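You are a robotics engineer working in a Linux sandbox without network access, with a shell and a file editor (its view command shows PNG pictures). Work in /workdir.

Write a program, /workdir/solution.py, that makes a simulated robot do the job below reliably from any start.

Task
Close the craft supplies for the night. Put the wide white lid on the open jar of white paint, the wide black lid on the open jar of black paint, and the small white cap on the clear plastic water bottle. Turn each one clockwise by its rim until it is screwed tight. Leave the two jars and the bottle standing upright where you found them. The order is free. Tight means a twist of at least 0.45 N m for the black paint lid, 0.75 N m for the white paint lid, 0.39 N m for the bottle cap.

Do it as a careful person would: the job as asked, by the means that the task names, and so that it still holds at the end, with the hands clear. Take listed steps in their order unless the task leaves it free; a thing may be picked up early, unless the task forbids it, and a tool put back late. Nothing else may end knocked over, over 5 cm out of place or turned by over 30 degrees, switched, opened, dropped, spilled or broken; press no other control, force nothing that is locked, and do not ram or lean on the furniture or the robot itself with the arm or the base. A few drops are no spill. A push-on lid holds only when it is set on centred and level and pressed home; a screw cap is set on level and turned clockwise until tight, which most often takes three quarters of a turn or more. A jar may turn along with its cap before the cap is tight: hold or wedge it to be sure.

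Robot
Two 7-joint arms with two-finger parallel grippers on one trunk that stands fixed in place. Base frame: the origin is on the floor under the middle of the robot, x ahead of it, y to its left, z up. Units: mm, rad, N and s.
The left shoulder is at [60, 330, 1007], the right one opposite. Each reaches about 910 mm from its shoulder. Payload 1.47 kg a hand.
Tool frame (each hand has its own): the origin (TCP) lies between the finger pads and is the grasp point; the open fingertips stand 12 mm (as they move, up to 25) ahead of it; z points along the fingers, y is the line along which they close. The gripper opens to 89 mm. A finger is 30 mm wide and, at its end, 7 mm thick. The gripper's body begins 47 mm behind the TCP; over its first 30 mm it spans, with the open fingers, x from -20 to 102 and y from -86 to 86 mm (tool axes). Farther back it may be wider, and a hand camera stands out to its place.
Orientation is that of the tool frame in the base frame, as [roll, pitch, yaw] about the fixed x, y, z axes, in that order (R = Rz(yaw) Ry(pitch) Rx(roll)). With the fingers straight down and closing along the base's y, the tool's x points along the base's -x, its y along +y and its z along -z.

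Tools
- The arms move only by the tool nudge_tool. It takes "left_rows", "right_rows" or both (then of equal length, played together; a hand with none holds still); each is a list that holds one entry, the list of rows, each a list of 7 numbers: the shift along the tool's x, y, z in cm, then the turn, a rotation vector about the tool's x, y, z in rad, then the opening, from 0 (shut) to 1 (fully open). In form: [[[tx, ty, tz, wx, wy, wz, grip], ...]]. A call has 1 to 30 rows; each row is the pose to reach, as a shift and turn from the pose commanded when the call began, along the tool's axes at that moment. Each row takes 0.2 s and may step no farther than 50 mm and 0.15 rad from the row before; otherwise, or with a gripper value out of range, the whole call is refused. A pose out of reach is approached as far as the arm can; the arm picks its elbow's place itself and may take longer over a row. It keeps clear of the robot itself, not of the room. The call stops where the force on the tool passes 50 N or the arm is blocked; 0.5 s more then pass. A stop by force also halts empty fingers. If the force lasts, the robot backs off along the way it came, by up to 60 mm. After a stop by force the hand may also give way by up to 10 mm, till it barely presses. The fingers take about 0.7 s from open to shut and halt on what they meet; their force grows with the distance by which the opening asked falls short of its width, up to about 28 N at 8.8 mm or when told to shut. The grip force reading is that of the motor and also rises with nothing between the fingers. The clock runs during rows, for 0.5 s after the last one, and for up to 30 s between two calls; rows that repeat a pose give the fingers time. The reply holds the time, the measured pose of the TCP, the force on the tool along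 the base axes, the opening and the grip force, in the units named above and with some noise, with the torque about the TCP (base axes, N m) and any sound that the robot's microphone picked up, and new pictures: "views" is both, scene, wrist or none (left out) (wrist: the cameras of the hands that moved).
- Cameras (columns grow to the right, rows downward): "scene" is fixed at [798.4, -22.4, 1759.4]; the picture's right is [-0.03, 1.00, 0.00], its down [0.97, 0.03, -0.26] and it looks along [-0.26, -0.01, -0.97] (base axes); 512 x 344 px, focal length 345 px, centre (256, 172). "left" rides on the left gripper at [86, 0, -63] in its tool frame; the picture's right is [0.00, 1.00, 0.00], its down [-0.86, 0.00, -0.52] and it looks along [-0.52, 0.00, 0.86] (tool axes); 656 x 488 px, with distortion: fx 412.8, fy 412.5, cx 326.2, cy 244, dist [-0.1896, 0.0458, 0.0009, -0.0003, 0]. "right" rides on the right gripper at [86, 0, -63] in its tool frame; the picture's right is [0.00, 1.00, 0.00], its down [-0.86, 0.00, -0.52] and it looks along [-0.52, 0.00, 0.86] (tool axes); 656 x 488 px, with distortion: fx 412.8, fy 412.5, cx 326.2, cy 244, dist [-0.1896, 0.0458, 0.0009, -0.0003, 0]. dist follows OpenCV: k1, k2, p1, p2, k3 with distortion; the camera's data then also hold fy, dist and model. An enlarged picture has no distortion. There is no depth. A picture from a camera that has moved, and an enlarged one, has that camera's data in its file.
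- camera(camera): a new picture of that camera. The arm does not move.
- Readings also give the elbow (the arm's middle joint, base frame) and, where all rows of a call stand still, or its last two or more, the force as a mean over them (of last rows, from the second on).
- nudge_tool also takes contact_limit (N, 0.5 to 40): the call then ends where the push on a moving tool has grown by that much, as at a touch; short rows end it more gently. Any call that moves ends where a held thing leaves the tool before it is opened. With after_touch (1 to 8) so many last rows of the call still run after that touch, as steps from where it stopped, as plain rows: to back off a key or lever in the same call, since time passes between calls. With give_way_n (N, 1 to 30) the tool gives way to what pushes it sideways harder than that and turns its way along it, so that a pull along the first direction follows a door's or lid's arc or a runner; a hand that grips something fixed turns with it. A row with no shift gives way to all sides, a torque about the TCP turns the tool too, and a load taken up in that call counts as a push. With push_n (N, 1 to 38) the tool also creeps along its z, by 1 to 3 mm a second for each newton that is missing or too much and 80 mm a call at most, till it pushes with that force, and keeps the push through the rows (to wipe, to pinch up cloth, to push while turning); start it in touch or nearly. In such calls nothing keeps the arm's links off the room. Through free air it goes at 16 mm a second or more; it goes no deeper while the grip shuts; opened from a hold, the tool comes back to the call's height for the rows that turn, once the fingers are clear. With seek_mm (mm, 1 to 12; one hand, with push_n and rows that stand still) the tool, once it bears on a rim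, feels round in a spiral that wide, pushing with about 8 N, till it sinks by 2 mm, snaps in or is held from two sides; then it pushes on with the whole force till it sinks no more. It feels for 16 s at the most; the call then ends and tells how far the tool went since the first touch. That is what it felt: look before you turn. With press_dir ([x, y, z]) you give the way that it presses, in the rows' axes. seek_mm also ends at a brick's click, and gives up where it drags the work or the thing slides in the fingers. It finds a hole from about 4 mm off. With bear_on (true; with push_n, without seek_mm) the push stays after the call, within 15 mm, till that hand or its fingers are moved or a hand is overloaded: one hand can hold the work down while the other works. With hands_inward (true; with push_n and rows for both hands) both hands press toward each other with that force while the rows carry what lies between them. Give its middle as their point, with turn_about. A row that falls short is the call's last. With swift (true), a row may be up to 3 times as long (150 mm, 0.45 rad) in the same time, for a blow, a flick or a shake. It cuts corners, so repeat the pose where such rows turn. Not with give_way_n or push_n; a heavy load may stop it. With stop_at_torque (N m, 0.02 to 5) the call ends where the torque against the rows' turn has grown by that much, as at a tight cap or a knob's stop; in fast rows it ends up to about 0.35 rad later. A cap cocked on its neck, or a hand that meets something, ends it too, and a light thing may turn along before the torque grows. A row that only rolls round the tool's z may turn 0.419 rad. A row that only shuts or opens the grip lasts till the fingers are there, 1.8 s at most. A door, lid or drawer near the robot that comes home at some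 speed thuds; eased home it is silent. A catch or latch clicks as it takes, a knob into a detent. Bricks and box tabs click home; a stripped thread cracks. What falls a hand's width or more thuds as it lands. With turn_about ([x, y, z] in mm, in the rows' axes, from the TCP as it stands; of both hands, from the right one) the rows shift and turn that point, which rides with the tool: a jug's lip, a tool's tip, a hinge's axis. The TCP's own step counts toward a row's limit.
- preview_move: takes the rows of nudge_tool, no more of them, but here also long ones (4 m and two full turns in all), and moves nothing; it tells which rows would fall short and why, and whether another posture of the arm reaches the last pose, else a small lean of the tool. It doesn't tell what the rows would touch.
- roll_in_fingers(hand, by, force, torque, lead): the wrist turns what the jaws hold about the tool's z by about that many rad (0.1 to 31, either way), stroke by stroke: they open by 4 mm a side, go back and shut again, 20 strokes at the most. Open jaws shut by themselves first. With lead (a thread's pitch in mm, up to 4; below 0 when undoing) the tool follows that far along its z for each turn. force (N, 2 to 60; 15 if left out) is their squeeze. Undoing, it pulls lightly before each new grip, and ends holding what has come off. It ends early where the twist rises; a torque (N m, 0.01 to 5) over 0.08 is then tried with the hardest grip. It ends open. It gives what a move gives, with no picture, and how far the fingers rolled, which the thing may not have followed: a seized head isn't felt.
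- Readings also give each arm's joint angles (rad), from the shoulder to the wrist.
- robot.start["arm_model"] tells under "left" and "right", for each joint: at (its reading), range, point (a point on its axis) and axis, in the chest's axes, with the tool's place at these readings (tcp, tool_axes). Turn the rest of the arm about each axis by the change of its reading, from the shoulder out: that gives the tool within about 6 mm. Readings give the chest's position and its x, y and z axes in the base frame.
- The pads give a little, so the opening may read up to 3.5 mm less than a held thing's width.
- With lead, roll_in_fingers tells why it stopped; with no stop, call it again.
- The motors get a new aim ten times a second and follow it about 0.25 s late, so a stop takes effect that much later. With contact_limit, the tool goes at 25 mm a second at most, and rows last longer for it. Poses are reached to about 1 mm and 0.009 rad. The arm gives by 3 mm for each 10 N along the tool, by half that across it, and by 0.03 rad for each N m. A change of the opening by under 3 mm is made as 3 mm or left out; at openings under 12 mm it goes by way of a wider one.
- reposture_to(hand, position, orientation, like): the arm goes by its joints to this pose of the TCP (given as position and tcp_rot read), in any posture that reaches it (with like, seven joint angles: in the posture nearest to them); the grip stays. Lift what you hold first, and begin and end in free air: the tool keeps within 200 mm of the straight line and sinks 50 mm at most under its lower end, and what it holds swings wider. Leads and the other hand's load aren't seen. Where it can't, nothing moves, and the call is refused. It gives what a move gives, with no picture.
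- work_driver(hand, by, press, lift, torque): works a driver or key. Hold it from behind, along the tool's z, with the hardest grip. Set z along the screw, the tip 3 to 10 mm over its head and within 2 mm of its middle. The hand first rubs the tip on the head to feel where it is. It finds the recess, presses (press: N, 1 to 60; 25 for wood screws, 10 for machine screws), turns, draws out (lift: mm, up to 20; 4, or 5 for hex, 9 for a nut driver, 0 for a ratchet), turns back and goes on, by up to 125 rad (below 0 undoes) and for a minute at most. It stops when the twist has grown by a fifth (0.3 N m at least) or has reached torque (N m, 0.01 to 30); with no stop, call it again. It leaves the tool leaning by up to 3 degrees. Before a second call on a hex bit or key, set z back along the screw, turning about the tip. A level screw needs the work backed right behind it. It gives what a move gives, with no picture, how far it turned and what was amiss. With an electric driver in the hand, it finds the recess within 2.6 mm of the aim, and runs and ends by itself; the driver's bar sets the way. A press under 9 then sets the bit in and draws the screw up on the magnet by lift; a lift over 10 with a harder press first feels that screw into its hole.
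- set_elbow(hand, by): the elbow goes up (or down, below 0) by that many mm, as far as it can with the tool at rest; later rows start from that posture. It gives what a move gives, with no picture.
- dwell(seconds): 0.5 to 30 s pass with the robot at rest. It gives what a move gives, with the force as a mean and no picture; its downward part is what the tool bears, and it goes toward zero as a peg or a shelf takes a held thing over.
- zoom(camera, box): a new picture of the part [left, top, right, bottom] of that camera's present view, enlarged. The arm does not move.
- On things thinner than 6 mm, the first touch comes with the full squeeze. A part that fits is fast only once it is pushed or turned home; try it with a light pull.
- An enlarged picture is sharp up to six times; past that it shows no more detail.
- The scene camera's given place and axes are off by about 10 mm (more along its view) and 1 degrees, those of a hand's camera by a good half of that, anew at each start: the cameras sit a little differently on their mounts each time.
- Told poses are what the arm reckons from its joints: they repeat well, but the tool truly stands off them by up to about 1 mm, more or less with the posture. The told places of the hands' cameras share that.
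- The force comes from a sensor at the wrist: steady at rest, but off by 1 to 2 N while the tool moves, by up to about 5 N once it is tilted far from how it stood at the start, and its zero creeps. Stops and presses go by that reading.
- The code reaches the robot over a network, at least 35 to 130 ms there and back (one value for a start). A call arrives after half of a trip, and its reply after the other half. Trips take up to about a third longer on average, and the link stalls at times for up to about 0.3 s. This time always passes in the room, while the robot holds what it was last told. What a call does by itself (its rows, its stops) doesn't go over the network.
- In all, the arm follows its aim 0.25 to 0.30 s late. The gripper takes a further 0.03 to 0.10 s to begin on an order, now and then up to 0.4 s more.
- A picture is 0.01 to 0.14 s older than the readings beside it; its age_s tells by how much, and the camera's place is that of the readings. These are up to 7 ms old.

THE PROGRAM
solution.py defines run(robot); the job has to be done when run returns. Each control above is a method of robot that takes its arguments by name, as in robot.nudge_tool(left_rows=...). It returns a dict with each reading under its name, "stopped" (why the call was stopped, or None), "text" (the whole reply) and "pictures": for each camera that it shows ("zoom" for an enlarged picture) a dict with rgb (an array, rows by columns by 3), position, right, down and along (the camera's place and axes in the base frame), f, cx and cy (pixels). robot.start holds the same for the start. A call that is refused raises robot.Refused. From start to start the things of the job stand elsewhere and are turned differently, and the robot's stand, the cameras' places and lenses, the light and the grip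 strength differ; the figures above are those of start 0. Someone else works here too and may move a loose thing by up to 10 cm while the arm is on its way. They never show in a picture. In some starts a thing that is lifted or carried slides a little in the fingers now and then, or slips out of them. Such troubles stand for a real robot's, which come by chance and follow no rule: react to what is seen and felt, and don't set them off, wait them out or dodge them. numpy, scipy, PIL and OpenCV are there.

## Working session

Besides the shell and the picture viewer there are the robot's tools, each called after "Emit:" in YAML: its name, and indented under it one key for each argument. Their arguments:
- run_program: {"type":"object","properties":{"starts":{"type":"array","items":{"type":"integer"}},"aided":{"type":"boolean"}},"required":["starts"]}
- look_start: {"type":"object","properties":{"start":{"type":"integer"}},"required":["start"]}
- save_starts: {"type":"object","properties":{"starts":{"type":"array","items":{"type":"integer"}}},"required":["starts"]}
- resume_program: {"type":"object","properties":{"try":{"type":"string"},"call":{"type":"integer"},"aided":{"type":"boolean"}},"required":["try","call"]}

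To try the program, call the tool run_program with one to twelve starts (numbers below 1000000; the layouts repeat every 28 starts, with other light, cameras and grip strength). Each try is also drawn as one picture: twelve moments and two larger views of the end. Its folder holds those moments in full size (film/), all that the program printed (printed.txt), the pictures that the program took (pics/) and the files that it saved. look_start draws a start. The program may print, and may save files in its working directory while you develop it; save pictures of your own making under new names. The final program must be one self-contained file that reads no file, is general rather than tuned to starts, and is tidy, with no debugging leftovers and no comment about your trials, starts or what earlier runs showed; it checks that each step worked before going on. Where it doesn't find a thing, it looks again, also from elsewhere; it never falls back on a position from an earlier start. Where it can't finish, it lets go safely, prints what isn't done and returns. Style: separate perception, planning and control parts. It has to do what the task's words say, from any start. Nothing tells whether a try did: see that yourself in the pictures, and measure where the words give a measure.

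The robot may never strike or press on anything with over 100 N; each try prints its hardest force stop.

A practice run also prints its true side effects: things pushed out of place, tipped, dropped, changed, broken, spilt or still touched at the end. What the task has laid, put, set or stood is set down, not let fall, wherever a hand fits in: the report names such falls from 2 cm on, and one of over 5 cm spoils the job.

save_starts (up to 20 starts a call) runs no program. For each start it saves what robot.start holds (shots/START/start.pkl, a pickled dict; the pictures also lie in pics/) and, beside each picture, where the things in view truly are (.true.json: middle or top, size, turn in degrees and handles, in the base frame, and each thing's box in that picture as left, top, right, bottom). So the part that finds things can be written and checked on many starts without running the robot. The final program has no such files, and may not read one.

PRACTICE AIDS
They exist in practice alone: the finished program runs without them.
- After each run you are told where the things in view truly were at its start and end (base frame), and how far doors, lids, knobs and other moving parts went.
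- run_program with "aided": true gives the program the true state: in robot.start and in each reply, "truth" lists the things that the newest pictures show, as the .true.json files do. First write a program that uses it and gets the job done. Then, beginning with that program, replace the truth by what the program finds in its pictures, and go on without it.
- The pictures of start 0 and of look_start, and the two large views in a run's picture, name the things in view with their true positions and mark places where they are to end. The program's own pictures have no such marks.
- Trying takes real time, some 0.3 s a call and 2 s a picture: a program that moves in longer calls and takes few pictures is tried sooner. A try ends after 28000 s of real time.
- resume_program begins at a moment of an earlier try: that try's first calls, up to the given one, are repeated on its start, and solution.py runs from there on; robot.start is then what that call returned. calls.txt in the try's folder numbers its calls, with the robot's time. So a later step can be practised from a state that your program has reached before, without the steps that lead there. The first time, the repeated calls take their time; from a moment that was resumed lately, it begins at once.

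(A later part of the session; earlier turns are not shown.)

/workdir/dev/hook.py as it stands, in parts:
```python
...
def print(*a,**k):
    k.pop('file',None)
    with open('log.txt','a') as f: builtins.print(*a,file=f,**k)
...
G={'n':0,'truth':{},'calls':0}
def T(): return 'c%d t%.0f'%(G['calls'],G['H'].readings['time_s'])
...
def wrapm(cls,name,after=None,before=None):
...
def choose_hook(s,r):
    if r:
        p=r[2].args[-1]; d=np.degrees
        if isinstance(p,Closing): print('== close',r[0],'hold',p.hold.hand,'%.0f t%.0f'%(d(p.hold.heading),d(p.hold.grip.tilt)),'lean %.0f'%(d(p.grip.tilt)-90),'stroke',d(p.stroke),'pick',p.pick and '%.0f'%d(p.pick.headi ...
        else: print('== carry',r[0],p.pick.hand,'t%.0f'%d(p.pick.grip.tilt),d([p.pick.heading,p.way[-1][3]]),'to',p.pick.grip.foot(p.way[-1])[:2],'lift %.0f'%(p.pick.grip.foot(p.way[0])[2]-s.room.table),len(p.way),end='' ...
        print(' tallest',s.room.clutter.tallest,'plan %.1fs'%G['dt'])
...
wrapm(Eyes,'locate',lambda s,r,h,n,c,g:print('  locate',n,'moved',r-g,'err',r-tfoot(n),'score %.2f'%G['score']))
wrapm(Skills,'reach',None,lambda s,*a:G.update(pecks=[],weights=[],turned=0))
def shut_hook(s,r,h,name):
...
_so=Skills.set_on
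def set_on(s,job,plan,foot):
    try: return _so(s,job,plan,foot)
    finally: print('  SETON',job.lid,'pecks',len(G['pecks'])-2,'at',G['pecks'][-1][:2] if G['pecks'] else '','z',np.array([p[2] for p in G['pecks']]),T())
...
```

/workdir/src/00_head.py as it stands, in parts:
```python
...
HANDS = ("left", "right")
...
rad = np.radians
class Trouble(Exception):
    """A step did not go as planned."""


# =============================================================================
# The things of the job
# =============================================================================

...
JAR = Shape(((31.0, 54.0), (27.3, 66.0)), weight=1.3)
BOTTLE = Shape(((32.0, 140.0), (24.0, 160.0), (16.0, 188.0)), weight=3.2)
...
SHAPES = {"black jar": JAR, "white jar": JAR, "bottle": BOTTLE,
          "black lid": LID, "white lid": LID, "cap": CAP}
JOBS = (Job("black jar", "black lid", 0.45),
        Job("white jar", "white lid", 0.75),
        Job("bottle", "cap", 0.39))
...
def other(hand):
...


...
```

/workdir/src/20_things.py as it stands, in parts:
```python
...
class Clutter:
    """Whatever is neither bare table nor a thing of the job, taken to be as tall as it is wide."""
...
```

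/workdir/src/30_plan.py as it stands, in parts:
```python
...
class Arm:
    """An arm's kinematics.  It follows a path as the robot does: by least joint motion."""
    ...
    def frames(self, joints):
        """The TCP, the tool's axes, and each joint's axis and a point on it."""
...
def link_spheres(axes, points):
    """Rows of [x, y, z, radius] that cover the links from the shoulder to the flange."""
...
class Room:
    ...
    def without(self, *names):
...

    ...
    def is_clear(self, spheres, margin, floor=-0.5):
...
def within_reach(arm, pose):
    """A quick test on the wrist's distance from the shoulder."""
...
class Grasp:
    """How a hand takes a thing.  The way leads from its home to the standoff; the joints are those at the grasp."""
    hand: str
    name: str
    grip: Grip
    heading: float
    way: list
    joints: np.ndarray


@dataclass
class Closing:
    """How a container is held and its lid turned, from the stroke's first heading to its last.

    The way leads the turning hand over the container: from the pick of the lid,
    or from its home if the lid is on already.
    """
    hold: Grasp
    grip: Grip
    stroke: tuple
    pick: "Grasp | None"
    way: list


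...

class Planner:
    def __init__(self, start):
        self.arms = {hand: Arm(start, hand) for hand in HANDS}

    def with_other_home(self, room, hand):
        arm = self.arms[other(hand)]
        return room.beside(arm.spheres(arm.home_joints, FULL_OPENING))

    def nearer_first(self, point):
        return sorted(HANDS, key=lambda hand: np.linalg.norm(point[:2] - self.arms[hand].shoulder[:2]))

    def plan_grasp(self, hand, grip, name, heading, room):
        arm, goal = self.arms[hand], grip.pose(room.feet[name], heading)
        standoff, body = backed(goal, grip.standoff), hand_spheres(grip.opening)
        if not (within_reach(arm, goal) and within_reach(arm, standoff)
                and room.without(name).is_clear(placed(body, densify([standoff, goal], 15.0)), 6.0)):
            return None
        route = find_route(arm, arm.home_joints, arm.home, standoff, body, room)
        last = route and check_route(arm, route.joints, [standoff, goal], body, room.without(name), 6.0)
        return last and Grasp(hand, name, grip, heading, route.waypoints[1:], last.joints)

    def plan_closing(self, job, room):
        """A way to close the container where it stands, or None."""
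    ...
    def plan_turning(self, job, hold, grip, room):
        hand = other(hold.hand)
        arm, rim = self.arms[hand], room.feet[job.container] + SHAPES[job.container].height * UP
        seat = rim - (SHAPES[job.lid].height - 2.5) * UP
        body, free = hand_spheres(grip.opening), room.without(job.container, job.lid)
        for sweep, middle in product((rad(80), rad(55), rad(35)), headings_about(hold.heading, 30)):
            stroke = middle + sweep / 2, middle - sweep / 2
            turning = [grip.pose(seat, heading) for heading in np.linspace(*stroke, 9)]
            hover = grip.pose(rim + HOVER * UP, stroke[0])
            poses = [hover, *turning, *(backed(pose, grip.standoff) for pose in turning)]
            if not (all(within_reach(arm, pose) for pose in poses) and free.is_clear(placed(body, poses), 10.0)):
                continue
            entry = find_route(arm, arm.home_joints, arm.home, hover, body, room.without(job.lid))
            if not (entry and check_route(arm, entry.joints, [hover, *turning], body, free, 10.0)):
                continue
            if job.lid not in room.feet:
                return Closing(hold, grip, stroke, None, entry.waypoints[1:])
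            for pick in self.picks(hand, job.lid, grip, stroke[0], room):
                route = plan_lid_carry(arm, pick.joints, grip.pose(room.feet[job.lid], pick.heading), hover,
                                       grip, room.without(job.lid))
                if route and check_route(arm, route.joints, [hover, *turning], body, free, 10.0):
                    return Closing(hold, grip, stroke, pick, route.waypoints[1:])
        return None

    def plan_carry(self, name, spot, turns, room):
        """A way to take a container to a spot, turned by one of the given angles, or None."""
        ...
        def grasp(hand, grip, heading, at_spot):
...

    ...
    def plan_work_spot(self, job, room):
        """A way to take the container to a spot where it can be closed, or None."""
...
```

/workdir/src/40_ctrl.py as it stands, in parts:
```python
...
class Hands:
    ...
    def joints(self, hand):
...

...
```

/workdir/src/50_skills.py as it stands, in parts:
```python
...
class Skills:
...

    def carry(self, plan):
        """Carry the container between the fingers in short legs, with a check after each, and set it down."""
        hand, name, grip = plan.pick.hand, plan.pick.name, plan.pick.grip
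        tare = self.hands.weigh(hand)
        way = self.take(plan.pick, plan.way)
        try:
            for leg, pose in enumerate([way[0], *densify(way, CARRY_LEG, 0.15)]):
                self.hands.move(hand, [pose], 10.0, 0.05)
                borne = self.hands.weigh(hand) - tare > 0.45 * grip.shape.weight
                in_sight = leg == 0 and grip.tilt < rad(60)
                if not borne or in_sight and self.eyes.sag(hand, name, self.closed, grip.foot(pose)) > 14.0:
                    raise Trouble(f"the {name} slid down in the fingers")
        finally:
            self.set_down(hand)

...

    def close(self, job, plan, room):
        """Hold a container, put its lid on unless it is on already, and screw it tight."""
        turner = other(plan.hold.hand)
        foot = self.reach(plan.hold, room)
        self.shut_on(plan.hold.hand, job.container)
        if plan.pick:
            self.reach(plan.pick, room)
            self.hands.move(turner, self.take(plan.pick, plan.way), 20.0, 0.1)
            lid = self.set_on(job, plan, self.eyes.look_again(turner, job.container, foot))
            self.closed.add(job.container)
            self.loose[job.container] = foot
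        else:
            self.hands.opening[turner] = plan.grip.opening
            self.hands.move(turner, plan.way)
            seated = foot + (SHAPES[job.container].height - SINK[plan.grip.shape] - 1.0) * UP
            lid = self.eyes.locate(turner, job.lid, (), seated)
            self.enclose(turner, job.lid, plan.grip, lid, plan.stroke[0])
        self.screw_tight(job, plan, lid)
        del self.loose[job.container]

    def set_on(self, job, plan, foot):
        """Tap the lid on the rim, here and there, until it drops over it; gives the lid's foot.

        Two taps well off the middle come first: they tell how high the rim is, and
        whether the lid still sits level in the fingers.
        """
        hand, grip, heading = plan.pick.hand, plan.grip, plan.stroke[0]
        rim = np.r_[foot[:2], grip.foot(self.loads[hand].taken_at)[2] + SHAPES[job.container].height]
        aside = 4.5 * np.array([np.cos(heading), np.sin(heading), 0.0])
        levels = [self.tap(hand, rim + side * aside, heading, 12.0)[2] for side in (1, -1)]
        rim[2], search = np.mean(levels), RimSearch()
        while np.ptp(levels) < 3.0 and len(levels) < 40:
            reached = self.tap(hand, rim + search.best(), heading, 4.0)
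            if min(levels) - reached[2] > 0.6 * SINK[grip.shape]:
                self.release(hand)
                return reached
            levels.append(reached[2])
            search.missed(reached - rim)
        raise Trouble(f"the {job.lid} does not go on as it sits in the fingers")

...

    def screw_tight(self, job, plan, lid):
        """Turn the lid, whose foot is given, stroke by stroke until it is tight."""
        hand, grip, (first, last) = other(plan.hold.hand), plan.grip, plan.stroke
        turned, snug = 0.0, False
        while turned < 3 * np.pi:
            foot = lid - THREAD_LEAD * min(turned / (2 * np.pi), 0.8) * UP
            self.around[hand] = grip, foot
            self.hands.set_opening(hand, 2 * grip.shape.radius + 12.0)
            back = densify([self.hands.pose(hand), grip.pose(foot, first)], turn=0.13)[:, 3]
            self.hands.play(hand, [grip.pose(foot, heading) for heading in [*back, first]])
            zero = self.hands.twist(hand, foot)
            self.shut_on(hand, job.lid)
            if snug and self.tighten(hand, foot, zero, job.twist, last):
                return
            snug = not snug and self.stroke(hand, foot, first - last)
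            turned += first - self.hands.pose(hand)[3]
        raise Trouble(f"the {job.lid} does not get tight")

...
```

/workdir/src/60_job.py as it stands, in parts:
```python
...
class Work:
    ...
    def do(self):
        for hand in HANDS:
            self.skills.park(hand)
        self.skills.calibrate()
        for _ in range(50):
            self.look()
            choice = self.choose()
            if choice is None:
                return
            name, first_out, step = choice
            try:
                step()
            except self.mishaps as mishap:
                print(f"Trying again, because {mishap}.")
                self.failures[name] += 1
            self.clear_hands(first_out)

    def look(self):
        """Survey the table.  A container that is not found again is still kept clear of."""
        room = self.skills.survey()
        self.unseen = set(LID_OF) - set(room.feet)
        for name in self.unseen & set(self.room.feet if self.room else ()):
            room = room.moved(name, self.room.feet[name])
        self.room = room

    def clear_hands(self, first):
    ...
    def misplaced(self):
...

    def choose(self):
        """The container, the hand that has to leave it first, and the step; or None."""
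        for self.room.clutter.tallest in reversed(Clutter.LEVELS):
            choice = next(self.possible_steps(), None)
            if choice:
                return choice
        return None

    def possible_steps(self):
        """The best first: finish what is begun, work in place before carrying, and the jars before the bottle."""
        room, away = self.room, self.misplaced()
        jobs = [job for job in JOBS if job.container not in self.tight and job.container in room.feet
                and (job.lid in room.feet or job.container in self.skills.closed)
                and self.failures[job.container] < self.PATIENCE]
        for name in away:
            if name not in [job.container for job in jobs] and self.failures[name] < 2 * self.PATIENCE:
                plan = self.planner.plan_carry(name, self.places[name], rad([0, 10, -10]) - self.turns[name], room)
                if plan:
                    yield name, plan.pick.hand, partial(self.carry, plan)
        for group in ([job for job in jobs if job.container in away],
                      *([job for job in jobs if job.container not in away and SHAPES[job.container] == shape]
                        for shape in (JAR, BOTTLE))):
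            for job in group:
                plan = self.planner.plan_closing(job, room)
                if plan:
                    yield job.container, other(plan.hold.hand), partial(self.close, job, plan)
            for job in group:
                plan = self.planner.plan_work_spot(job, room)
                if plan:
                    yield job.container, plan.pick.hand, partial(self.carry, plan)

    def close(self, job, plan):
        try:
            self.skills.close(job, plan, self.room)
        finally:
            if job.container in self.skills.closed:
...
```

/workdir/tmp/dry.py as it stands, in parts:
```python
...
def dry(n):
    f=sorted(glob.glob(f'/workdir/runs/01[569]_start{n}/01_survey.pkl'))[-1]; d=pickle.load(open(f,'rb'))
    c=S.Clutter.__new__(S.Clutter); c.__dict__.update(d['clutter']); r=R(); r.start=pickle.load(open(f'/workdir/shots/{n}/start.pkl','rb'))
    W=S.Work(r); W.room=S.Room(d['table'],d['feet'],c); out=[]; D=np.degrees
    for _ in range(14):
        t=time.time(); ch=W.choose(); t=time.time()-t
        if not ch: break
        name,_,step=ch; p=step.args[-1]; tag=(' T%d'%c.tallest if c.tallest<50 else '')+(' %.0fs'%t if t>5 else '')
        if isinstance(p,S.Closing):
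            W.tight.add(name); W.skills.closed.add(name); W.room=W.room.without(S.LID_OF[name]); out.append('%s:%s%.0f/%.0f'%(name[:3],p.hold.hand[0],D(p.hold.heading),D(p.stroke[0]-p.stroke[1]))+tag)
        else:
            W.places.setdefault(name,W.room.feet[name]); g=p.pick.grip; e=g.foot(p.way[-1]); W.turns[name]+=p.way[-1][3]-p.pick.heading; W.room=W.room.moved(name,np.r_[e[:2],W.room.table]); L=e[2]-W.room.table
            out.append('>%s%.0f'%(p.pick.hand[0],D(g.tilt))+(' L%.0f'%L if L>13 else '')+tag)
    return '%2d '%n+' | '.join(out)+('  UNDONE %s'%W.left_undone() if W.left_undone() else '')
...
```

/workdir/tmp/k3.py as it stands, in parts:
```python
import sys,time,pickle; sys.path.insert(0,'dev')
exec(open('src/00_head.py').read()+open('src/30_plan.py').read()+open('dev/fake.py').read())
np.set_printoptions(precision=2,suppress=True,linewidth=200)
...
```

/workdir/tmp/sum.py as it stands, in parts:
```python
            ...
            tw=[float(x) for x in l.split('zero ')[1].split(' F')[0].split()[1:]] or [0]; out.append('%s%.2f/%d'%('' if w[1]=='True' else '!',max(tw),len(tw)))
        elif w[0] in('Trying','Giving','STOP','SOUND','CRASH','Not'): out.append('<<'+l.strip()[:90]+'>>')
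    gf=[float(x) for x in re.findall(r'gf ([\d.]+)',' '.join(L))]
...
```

```bash
cd /workdir && python3 - <<'EOF'
def sub(f,a,b,n=1):
    s=open(f).read(); assert s.count(a)>=1,(f,a); open(f,'w').write(s.replace(a,b) if n==0 else s.replace(a,b,n))
def cut(f,a,b,new=''):
    s=open(f).read(); i=s.index(a); j=s.index(b,i) if b else len(s); open(f,'w').write(s[:i]+new+s[j:])
sub('src/00_head.py','''    """A step did not go as planned."""
''','''    """A step did not go as planned."""


class Slip(Trouble):
    """A thing slid in the fingers, through no fault of the plan."""
''')
f='src/30_plan.py'
sub(f,'''    grip: Grip
    heading: float
    way: list
    joints: np.ndarray

''','''    grip: Grip
    heading: float
    way: list
    joints: np.ndarray

    def ends_like(self, hand, standoff):
        gap = standoff - self.way[-1]
        return hand == self.hand and np.linalg.norm(gap[:3]) < 12.0 and np.linalg.norm(gap[3:]) < 0.1

''')
sub(f,'''class Planner:
    def __init__(self, start):
        self.arms = {hand: Arm(start, hand) for hand in HANDS}
''','''class Planner:
    """Finds grasps and ways that the arms can manage, leaving out the grasps that have failed."""

    def __init__(self, start):
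        self.arms = {hand: Arm(start, hand) for hand in HANDS}
        self.failed = []
''')
sub(f,'''        if not (within_reach(arm, goal) and within_reach(arm, standoff)
                and room''','''        if any(grasp.ends_like(hand, standoff) for grasp in self.failed):
            return None
        if not (within_reach(arm, goal) and within_reach(arm, standoff)
                and room''')
sub('src/50_skills.py','raise Trouble(f"the {name} slid down','raise Slip(f"the {name} slid down')
f='src/60_job.py'
cut(f,'            choice = self.choose()','    def look(','''            plan = self.choose()
            if plan is None:
                return
            self.attempt(plan)

    def attempt(self, plan):
        closing = isinstance(plan, Closing)
        first = plan.hold if closing else plan.pick
        try:
            self.close(plan) if closing else self.carry(plan)
        except self.mishaps as mishap:
            print(f"Trying again, because {mishap}.")
            self.failures[first.name] += 1
            if not isinstance(mishap, Slip):
                self.planner.failed += [grasp for grasp in (first, plan.pick) if grasp]
        self.clear_hands(other(first.hand) if closing else first.hand)

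''')
sub(f,'''            self.close(plan) if closing else self.carry(plan)
''','''            (self.close if closing else self.carry)(plan)
''')
cut(f,'    def choose(','    def carry(','''    def choose(self):
        """The next plan, or None.  Failing that, the clutter is taken to be lower, and then old plans are tried again."""
        for self.room.clutter.tallest in reversed(Clutter.LEVELS):
            plan = next(filter(None, self.plans()), None)
            if plan:
                return plan
        if not self.planner.failed:
            return None
        self.planner.failed = []
        return self.choose()

    def plans(self):
        """The best first: finish what is begun, work in place before carrying, and the jars before the bottle."""
        room, away = self.room, self.misplaced()
        jobs = [job for job in JOBS if job.container not in self.tight and job.container in room.feet
                and (job.lid in room.feet or job.container in self.skills.closed)
                and self.failures[job.container] < self.PATIENCE]
        for name in away:
            if name not in [job.container for job in jobs] and self.failures[name] < 2 * self.PATIENCE:
                yield self.planner.plan_carry(name, self.places[name], rad([0, 10, -10]) - self.turns[name], room)
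        for group in ([job for job in jobs if job.container in away],
                      *([job for job in jobs if job.container not in away and SHAPES[job.container] == shape]
                        for shape in (JAR, BOTTLE))):
            yield from (self.planner.plan_closing(job, room) for job in group)
            yield from (self.planner.plan_work_spot(job, room) for job in group)

    def close(self, plan):
        try:
            self.skills.close(plan, self.room)
        finally:
            if plan.job.container in self.skills.closed:
                self.room = self.room.without(plan.job.lid)
        self.tight.add(plan.job.container)

''')
f='src/30_plan.py'
sub(f,'''    """
    hold: Grasp
''','''    """
    job: Job
    hold: Grasp
''')
sub(f,'return Closing(hold,','return Closing(job, hold,',0)
f='src/50_skills.py'
sub(f,'def close(self, job, plan, room):','def close(self, plan, room):')
sub(f,'        turner = other(plan.hold.hand)\n','        job, turner = plan.job, other(plan.hold.hand)\n')
sub(f,'self.set_on(job, plan, ','self.set_on(plan, ')
sub(f,'def set_on(self, job, plan, foot):','def set_on(self, plan, foot):')
sub(f,'        hand, grip, heading = plan.pick.hand,','        job, hand, grip, heading = plan.job, plan.pick.hand,')
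sub(f,'self.screw_tight(job, plan, lid)','self.screw_tight(plan, lid)')
sub(f,'def screw_tight(self, job, plan, lid):','def screw_tight(self, plan, lid):')
sub(f,'        hand, grip, (first, last) = other(','        job, hand, grip, (first, last) = plan.job, other(')
f='dev/hook.py'
sub(f,'p=r[2].args[-1]; d=np.degrees','p=r; d=np.degrees; G["room"]=s.room; r=[(p.hold if isinstance(p,Closing) else p.pick).name]')
sub(f,'def set_on(s,job,plan,foot):\n    try: return _so(s,job,plan,foot)','def set_on(s,plan,foot):\n    job=plan.job\n    try: return _so(s,plan,foot)')
sub(f,"wrapm(Skills,'reach',None,","""def reach_hook(s,r,p,room):
    dq=np.abs(s.hands.joints(p.hand)-p.joints).max()
    if dq>0.15: print('DEVIATE %.2f'%dq,p.hand,np.round(s.hands.joints(p.hand),2).tolist(),np.round(p.joints,2).tolist())
def play_hook(s,r,h,*a):
    if 'room' not in G: return
    sp=link_spheres(*G['S'].planner.arms[h].frames(s.joints(h))[2:])
    if not G['room'].is_clear(sp,0.0,0.0) and G.get('near')!=G['n']:
        G['near']=G['n']; print('NEAR',h,[m for m in (-5,-10,-20) if not G['room'].is_clear(sp,m,m)],T())
wrapm(Hands,'play',play_hook)
wrapm(Skills,'reach',reach_hook,""")
sub('tmp/sum.py',"'CRASH','Not')","'CRASH','Not','DEVIATE','NEAR')")
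sub('tmp/sum.py',"l.strip()[:90]","l.strip().replace('Trying again, because the ','')[:18 if w[0]=='DEVIATE' else 70]")
sub('tmp/dry.py',"name,_,step=ch; p=step.args[-1];","p=ch; name=(p.hold if isinstance(p,S.Closing) else p.pick).name;")
EOF
./build.sh dev
```

```text
1722 lines
```

Emit:
run_program:
  starts: [21,18,9,13,0,2,3,4,7,19]
  aided: true

```text
start 21: the program ran to its end; ended at 526 s after 328 calls; force stops 0; side effects: none; picture: runs/025_start21/film.png
truly, at the start (base frame, mm): white paint jar middle [318.0, 70.0, 793.0], turned 14.0 degrees; black paint jar middle [395.0, -240.0, 793.0], turned 26.0 degrees; water bottle middle [733.0, 46.0, 854.0], turned -170.0 degrees; black paint lid middle [380.0, -120.0, 766.0], turned -90.0 degrees; bottle cap middle [520.0, -80.0, 768.0], turned -90.0 degrees; white paint lid middle [380.0, 220.0, 766.0], turned -90.0 degrees; high digit cube middle [595.0, -145.0, 774.0], turned -73.0 degrees; wood offcut middle [569.0, 141.0, 764.0], turned -105.0 degrees; wood offcut middle [595.0, 193.0, 764.0], turned -50.0 degrees
truly, at the end (base frame, mm): white paint jar middle [318.0, 70.0, 793.0], turned 9.0 degrees; black paint jar middle [395.0, -241.0, 793.0], turned 25.0 degrees; water bottle middle [734.0, 45.0, 854.0], turned 180.0 degrees; black paint lid middle [395.0, -241.0, 823.0], turned 18.0 degrees; blank plaque middle [585.0, 330.0, 766.0], turned -86.0 degrees; white paint lid middle [318.0, 70.0, 823.0], turned 9.0 degrees; rough plaque middle [580.0, 530.0, 766.0], turned -95.0 degrees; glue gun cord middle [585.0, -559.0, 768.0]
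truly, parts that move: loaded glue stick slides from 0 (shut) to 126 (open) mm: 0 at the start, 0 to 0 on the way, 0 at the end; glue gun trigger turns from 0 (shut) to 17 (open) degrees: -0 at the start, -0 to -0 on the way, -0 at the end
All three lids are screwed tight.

start 18: the program ran to its end; ended at 447 s after 256 calls; force stops 0; side effects: none; picture: runs/025_start18/film.png
truly, at the start (base frame, mm): white paint jar middle [476.0, 193.0, 793.0], turned -141.0 degrees; black paint jar middle [508.0, -269.0, 793.0], turned 97.0 degrees; water bottle middle [602.0, -81.0, 854.0], turned -180.0 degrees; black paint lid middle [580.0, -170.0, 766.0], turned -90.0 degrees
truly, at the end (base frame, mm): white paint jar middle [476.0, 193.0, 793.0], turned -141.0 degrees; black paint jar middle [508.0, -269.0, 793.0], turned 96.0 degrees; water bottle middle [604.0, -81.0, 854.0], turned -179.0 degrees; black paint lid middle [508.0, -269.0, 823.0], turned 30.0 degrees; white paint lid middle [476.0, 193.0, 823.0], turned 11.0 degrees; bottle cap middle [604.0, -81.0, 944.0], turned 12.0 degrees
truly, parts that move: loaded glue stick slides from 0 (shut) to 126 (open) mm: 0 at the start, 0 to 0 on the way, 0 at the end; glue gun trigger turns from 0 (shut) to 17 (open) degrees: -0 at the start, -0 to -0 on the way, -0 at the end
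All three lids are screwed tight.

start 9: the program ran to its end; ended at 619 s after 392 calls; force stops 0; side effects: none; picture: runs/025_start9/film.png
truly, at the start (base frame, mm): white paint jar middle [494.0, 275.0, 793.0], turned 177.0 degrees; black paint jar middle [609.0, 43.0, 793.0], turned 163.0 degrees; water bottle middle [859.0, 74.0, 854.0], turned 54.0 degrees; black paint lid middle [530.0, -170.0, 766.0], turned -90.0 degrees; white paint lid middle [530.0, 170.0, 766.0], turned -90.0 degrees
truly, at the end (base frame, mm): white paint jar middle [491.0, 279.0, 793.0], turned 178.0 degrees; black paint jar middle [610.0, 43.0, 793.0], turned 161.0 degrees; water bottle middle [862.0, 75.0, 854.0], turned 54.0 degrees; white paint lid middle [491.0, 279.0, 823.0], turned 43.0 degrees
truly, parts that move: loaded glue stick slides from 0 (shut) to 126 (open) mm: 0 at the start, 0 to 0 on the way, 0 at the end; glue gun trigger turns from 0 (shut) to 17 (open) degrees: -0 at the start, -0 to -0 on the way, -0 at the end
All three lids are screwed tight.

start 13: the program ran to its end; ended at 746 s after 475 calls; force stops 0; side effects: none; picture: runs/025_start13/film.png
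truly, at the start (base frame, mm): white paint jar middle [721.0, 30.0, 793.0], turned 22.0 degrees; black paint jar middle [387.0, 137.0, 793.0], turned -66.0 degrees; water bottle middle [810.0, 155.0, 854.0], turned -60.0 degrees; white paint lid middle [480.0, 220.0, 766.0], turned -90.0 degrees; black paint lid middle [480.0, -120.0, 766.0], turned -90.0 degrees
truly, at the end (base frame, mm): white paint jar middle [721.0, 29.0, 793.0], turned 25.0 degrees; black paint jar middle [387.0, 137.0, 793.0], turned -66.0 degrees; water bottle middle [810.0, 155.0, 854.0], turned -65.0 degrees; black paint lid middle [387.0, 137.0, 823.0], turned 0.0 degrees
truly, parts that move: loaded glue stick slides from 0 (shut) to 126 (open) mm: 0 at the start, 0 to 0 on the way, 0 at the end; glue gun trigger turns from 0 (shut) to 17 (open) degrees: -0 at the start, -0 to -0 on the way, -0 at the end; feed carriage slides from 0 (shut) to 5 (open) mm: -0 at the start, -0 to -0 on the way, -0 at the end
Trying again, because the white jar slid down in the fingers.
Trying again, because the bottle slid down in the fingers.
All three lids are screwed tight.

start 0: the program ran to its end; ended at 710 s after 429 calls; force stops 0; side effects: none; picture: runs/025_start0/film.png
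truly, at the start (base frame, mm): white paint jar middle [611.0, 20.0, 793.0], turned -133.0 degrees; black paint jar middle [736.0, -43.0, 793.0], turned -178.0 degrees; water bottle middle [855.0, -10.0, 854.0], turned -144.0 degrees; white paint lid middle [530.0, 120.0, 766.0], turned -90.0 degrees; black paint lid middle [530.0, -220.0, 766.0], turned -90.0 degrees
truly, at the end (base frame, mm): white paint jar middle [611.0, 20.0, 793.0], turned -133.0 degrees; black paint jar middle [736.0, -43.0, 793.0], turned -178.0 degrees; water bottle middle [855.0, -11.0, 854.0], turned -144.0 degrees
truly, parts that move: loaded glue stick slides from 0 (shut) to 126 (open) mm: 0 at the start, 0 to 0 on the way, 0 at the end; glue gun trigger turns from 0 (shut) to 17 (open) degrees: -0 at the start, -0 to -0 on the way, -0 at the end
All three lids are screwed tight.

start 2: the program ran to its end; ended at 701 s after 453 calls; force stops 0; side effects: none; picture: runs/025_start2/film.png
truly, at the start (base frame, mm): white paint jar middle [697.0, 38.0, 793.0], turned 67.0 degrees; black paint jar middle [535.0, 6.0, 793.0], turned 180.0 degrees; water bottle middle [873.0, 121.0, 854.0], turned 153.0 degrees; white paint lid middle [530.0, 220.0, 766.0], turned -90.0 degrees; black paint lid middle [530.0, -120.0, 766.0], turned -90.0 degrees
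truly, at the end (base frame, mm): white paint jar middle [698.0, 38.0, 793.0], turned 65.0 degrees; black paint jar middle [535.0, 6.0, 793.0], turned -180.0 degrees; water bottle middle [875.0, 123.0, 854.0], turned 153.0 degrees
truly, parts that move: loaded glue stick slides from 0 (shut) to 126 (open) mm: 0 at the start, 0 to 0 on the way, 0 at the end; glue gun trigger turns from 0 (shut) to 17 (open) degrees: -0 at the start, -0 to -0 on the way, -0 at the end
All three lids are screwed tight.

start 3: the program ran to its end; ended at 451 s after 277 calls; force stops 0; side effects: none; picture: runs/025_start3/film.png
truly, at the start (base frame, mm): white paint jar middle [498.0, -23.0, 793.0], turned 171.0 degrees; black paint jar middle [564.0, -205.0, 793.0], turned -12.0 degrees; water bottle middle [683.0, -3.0, 854.0], turned 141.0 degrees; black paint lid middle [480.0, -120.0, 766.0], turned -90.0 degrees; white paint lid middle [480.0, 220.0, 766.0], turned -90.0 degrees
truly, at the end (base frame, mm): white paint jar middle [497.0, -22.0, 793.0], turned 171.0 degrees; black paint jar middle [563.0, -205.0, 793.0], turned -12.0 degrees; water bottle middle [683.0, -3.0, 854.0], turned 141.0 degrees; black paint lid middle [563.0, -205.0, 823.0], turned 71.0 degrees
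truly, parts that move: loaded glue stick slides from 0 (shut) to 126 (open) mm: 0 at the start, 0 to 0 on the way, 0 at the end; glue gun trigger turns from 0 (shut) to 17 (open) degrees: -0 at the start, -0 to -0 on the way, -0 at the end
All three lids are screwed tight.

start 4: the program ran to its end; ended at 693 s after 441 calls; force stops 0; side effects: none; picture: runs/025_start4/film.png
truly, at the start (base frame, mm): white paint jar middle [802.0, -47.0, 793.0], turned 80.0 degrees; black paint jar middle [467.0, -47.0, 793.0], turned 76.0 degrees; water bottle middle [565.0, -20.0, 854.0], turned 124.0 degrees; white paint lid middle [580.0, 220.0, 766.0], turned -90.0 degrees
truly, at the end (base frame, mm): white paint jar middle [803.0, -45.0, 793.0], turned 91.0 degrees; black paint jar middle [466.0, -48.0, 793.0], turned 76.0 degrees; water bottle middle [565.0, -20.0, 854.0], turned 124.0 degrees
truly, parts that move: loaded glue stick slides from 0 (shut) to 126 (open) mm: 0 at the start, 0 to 0 on the way, 0 at the end; glue gun trigger turns from 0 (shut) to 17 (open) degrees: -0 at the start, -0 to -0 on the way, -0 at the end
All three lids are screwed tight.

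start 7: the program ran to its end; ended at 555 s after 323 calls; force stops 0; side effects: none; picture: runs/025_start7/film.png
truly, at the start (base frame, mm): white paint jar middle [454.0, 22.0, 793.0], turned -46.0 degrees; black paint jar middle [420.0, -134.0, 793.0], turned 96.0 degrees; water bottle middle [619.0, 135.0, 854.0], turned -31.0 degrees; white paint lid middle [530.0, 220.0, 766.0], turned -90.0 degrees; black paint lid middle [530.0, -120.0, 766.0], turned -90.0 degrees; wood offcut middle [719.0, 141.0, 764.0], turned -105.0 degrees
truly, at the end (base frame, mm): white paint jar middle [454.0, 22.0, 793.0], turned -51.0 degrees; black paint jar middle [420.0, -135.0, 793.0], turned 95.0 degrees; water bottle middle [619.0, 135.0, 854.0], turned -32.0 degrees; black paint lid middle [420.0, -135.0, 823.0], turned 10.0 degrees; bottle cap middle [619.0, 135.0, 944.0], turned -47.0 degrees
truly, parts that move: loaded glue stick slides from 0 (shut) to 126 (open) mm: 0 at the start, 0 to 0 on the way, 0 at the end; glue gun trigger turns from 0 (shut) to 17 (open) degrees: -0 at the start, -0 to -0 on the way, -0 at the end
All three lids are screwed tight.

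start 19: the program ran to its end; ended at 440 s after 261 calls; force stops 0; side effects: none; picture: runs/025_start19/film.png
truly, at the start (base frame, mm): white paint jar middle [570.0, 248.0, 793.0], turned 67.0 degrees; black paint jar middle [389.0, -215.0, 793.0], turned -154.0 degrees; water bottle middle [610.0, -83.0, 854.0], turned -171.0 degrees; white paint lid middle [480.0, 120.0, 766.0], turned -90.0 degrees; black paint lid middle [480.0, -220.0, 766.0], turned -90.0 degrees; wood offcut middle [669.0, 41.0, 764.0], turned -105.0 degrees
truly, at the end (base frame, mm): white paint jar middle [570.0, 247.0, 793.0], turned 66.0 degrees; black paint jar middle [388.0, -215.0, 793.0], turned -154.0 degrees; water bottle middle [610.0, -83.0, 854.0], turned -172.0 degrees; black paint lid middle [388.0, -215.0, 823.0], turned 4.0 degrees; white paint lid middle [570.0, 247.0, 823.0], turned 136.0 degrees; bottle cap middle [610.0, -83.0, 944.0], turned 10.0 degrees
truly, parts that move: loaded glue stick slides from 0 (shut) to 126 (open) mm: 0 at the start, 0 to 0 on the way, 0 at the end; glue gun trigger turns from 0 (shut) to 17 (open) degrees: -0 at the start, -0 to -0 on the way, -0 at the end
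All three lids are screwed tight.
```

```bash
cd /workdir && python3 tmp/sum.py 025
```

```text
025_start0 gf28 | close white p1 244d 1.00/12 | carry black | close black p1 249d 0.62/9 | carry black | carry bottle L40 17s | close bottle p1 250d 0.51/8 | carry bottle L40 <<DEVIATE 2.86 left >>
025_start2 gf28 | close black p1 249d 0.59/8 | carry white | close white p2 246d 0.94/12 | carry white | carry bottle L40 10s | close bottle p1 251d 0.58/10 | carry bottle L40 <<NEAR left [] c431 t668>>
025_start3 gf28 | close black p1 248d 0.61/9 | close white p1 244d 0.98/12 | close bottle p4 250d 0.55/10
025_start4 gf28 | carry black | close black p2 248d 0.60/9 | carry black | carry white | close white p1 244d 0.97/12 | carry white | close bottle p1 249d 0.57/10
025_start7 gf28 | close black p1 249d 0.63/9 | close white <<DEVIATE 0.57 right>> p1 247d 0.99/14 | close bottle 18s p22 248d 0.48/10
025_start9 gf28 | close black p1 248d 0.62/10 | close white p19 244d 1.04/13 | carry bottle | close bottle p1 264d 0.52/10 | carry bottle <<DEVIATE 2.64 left >> <<NEAR left [-5, -10] c367 t586>>
025_start13 gf28 | close black p3 245d 0.58/10 | carry white | close white p2 246d 0.99/11 | carry white <<white jar slid down in the fingers.>> | carry white | carry bottle <<bottle slid down in the fingers.>> | carry bottle | close bottle p2 249d 0.56/9 | carry bottle <<DEVIATE 2.23 left >> <<NEAR left [-5, -10, -20] c457 t721>>
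025_start18 gf28 | close black p1 247d 0.61/10 | close white p1 245d 1.02/13 | close bottle p1 261d 0.52/9
025_start19 gf28 | close black p1 246d 0.63/10 | close white p1 245d 0.95/11 | close bottle p6 247d 0.49/11
025_start21 gf28 | close black p1 244d 0.61/11 | close white p2 245d 0.94/15 | carry bottle | close bottle p1 248d 0.51/11 | carry bottle
```

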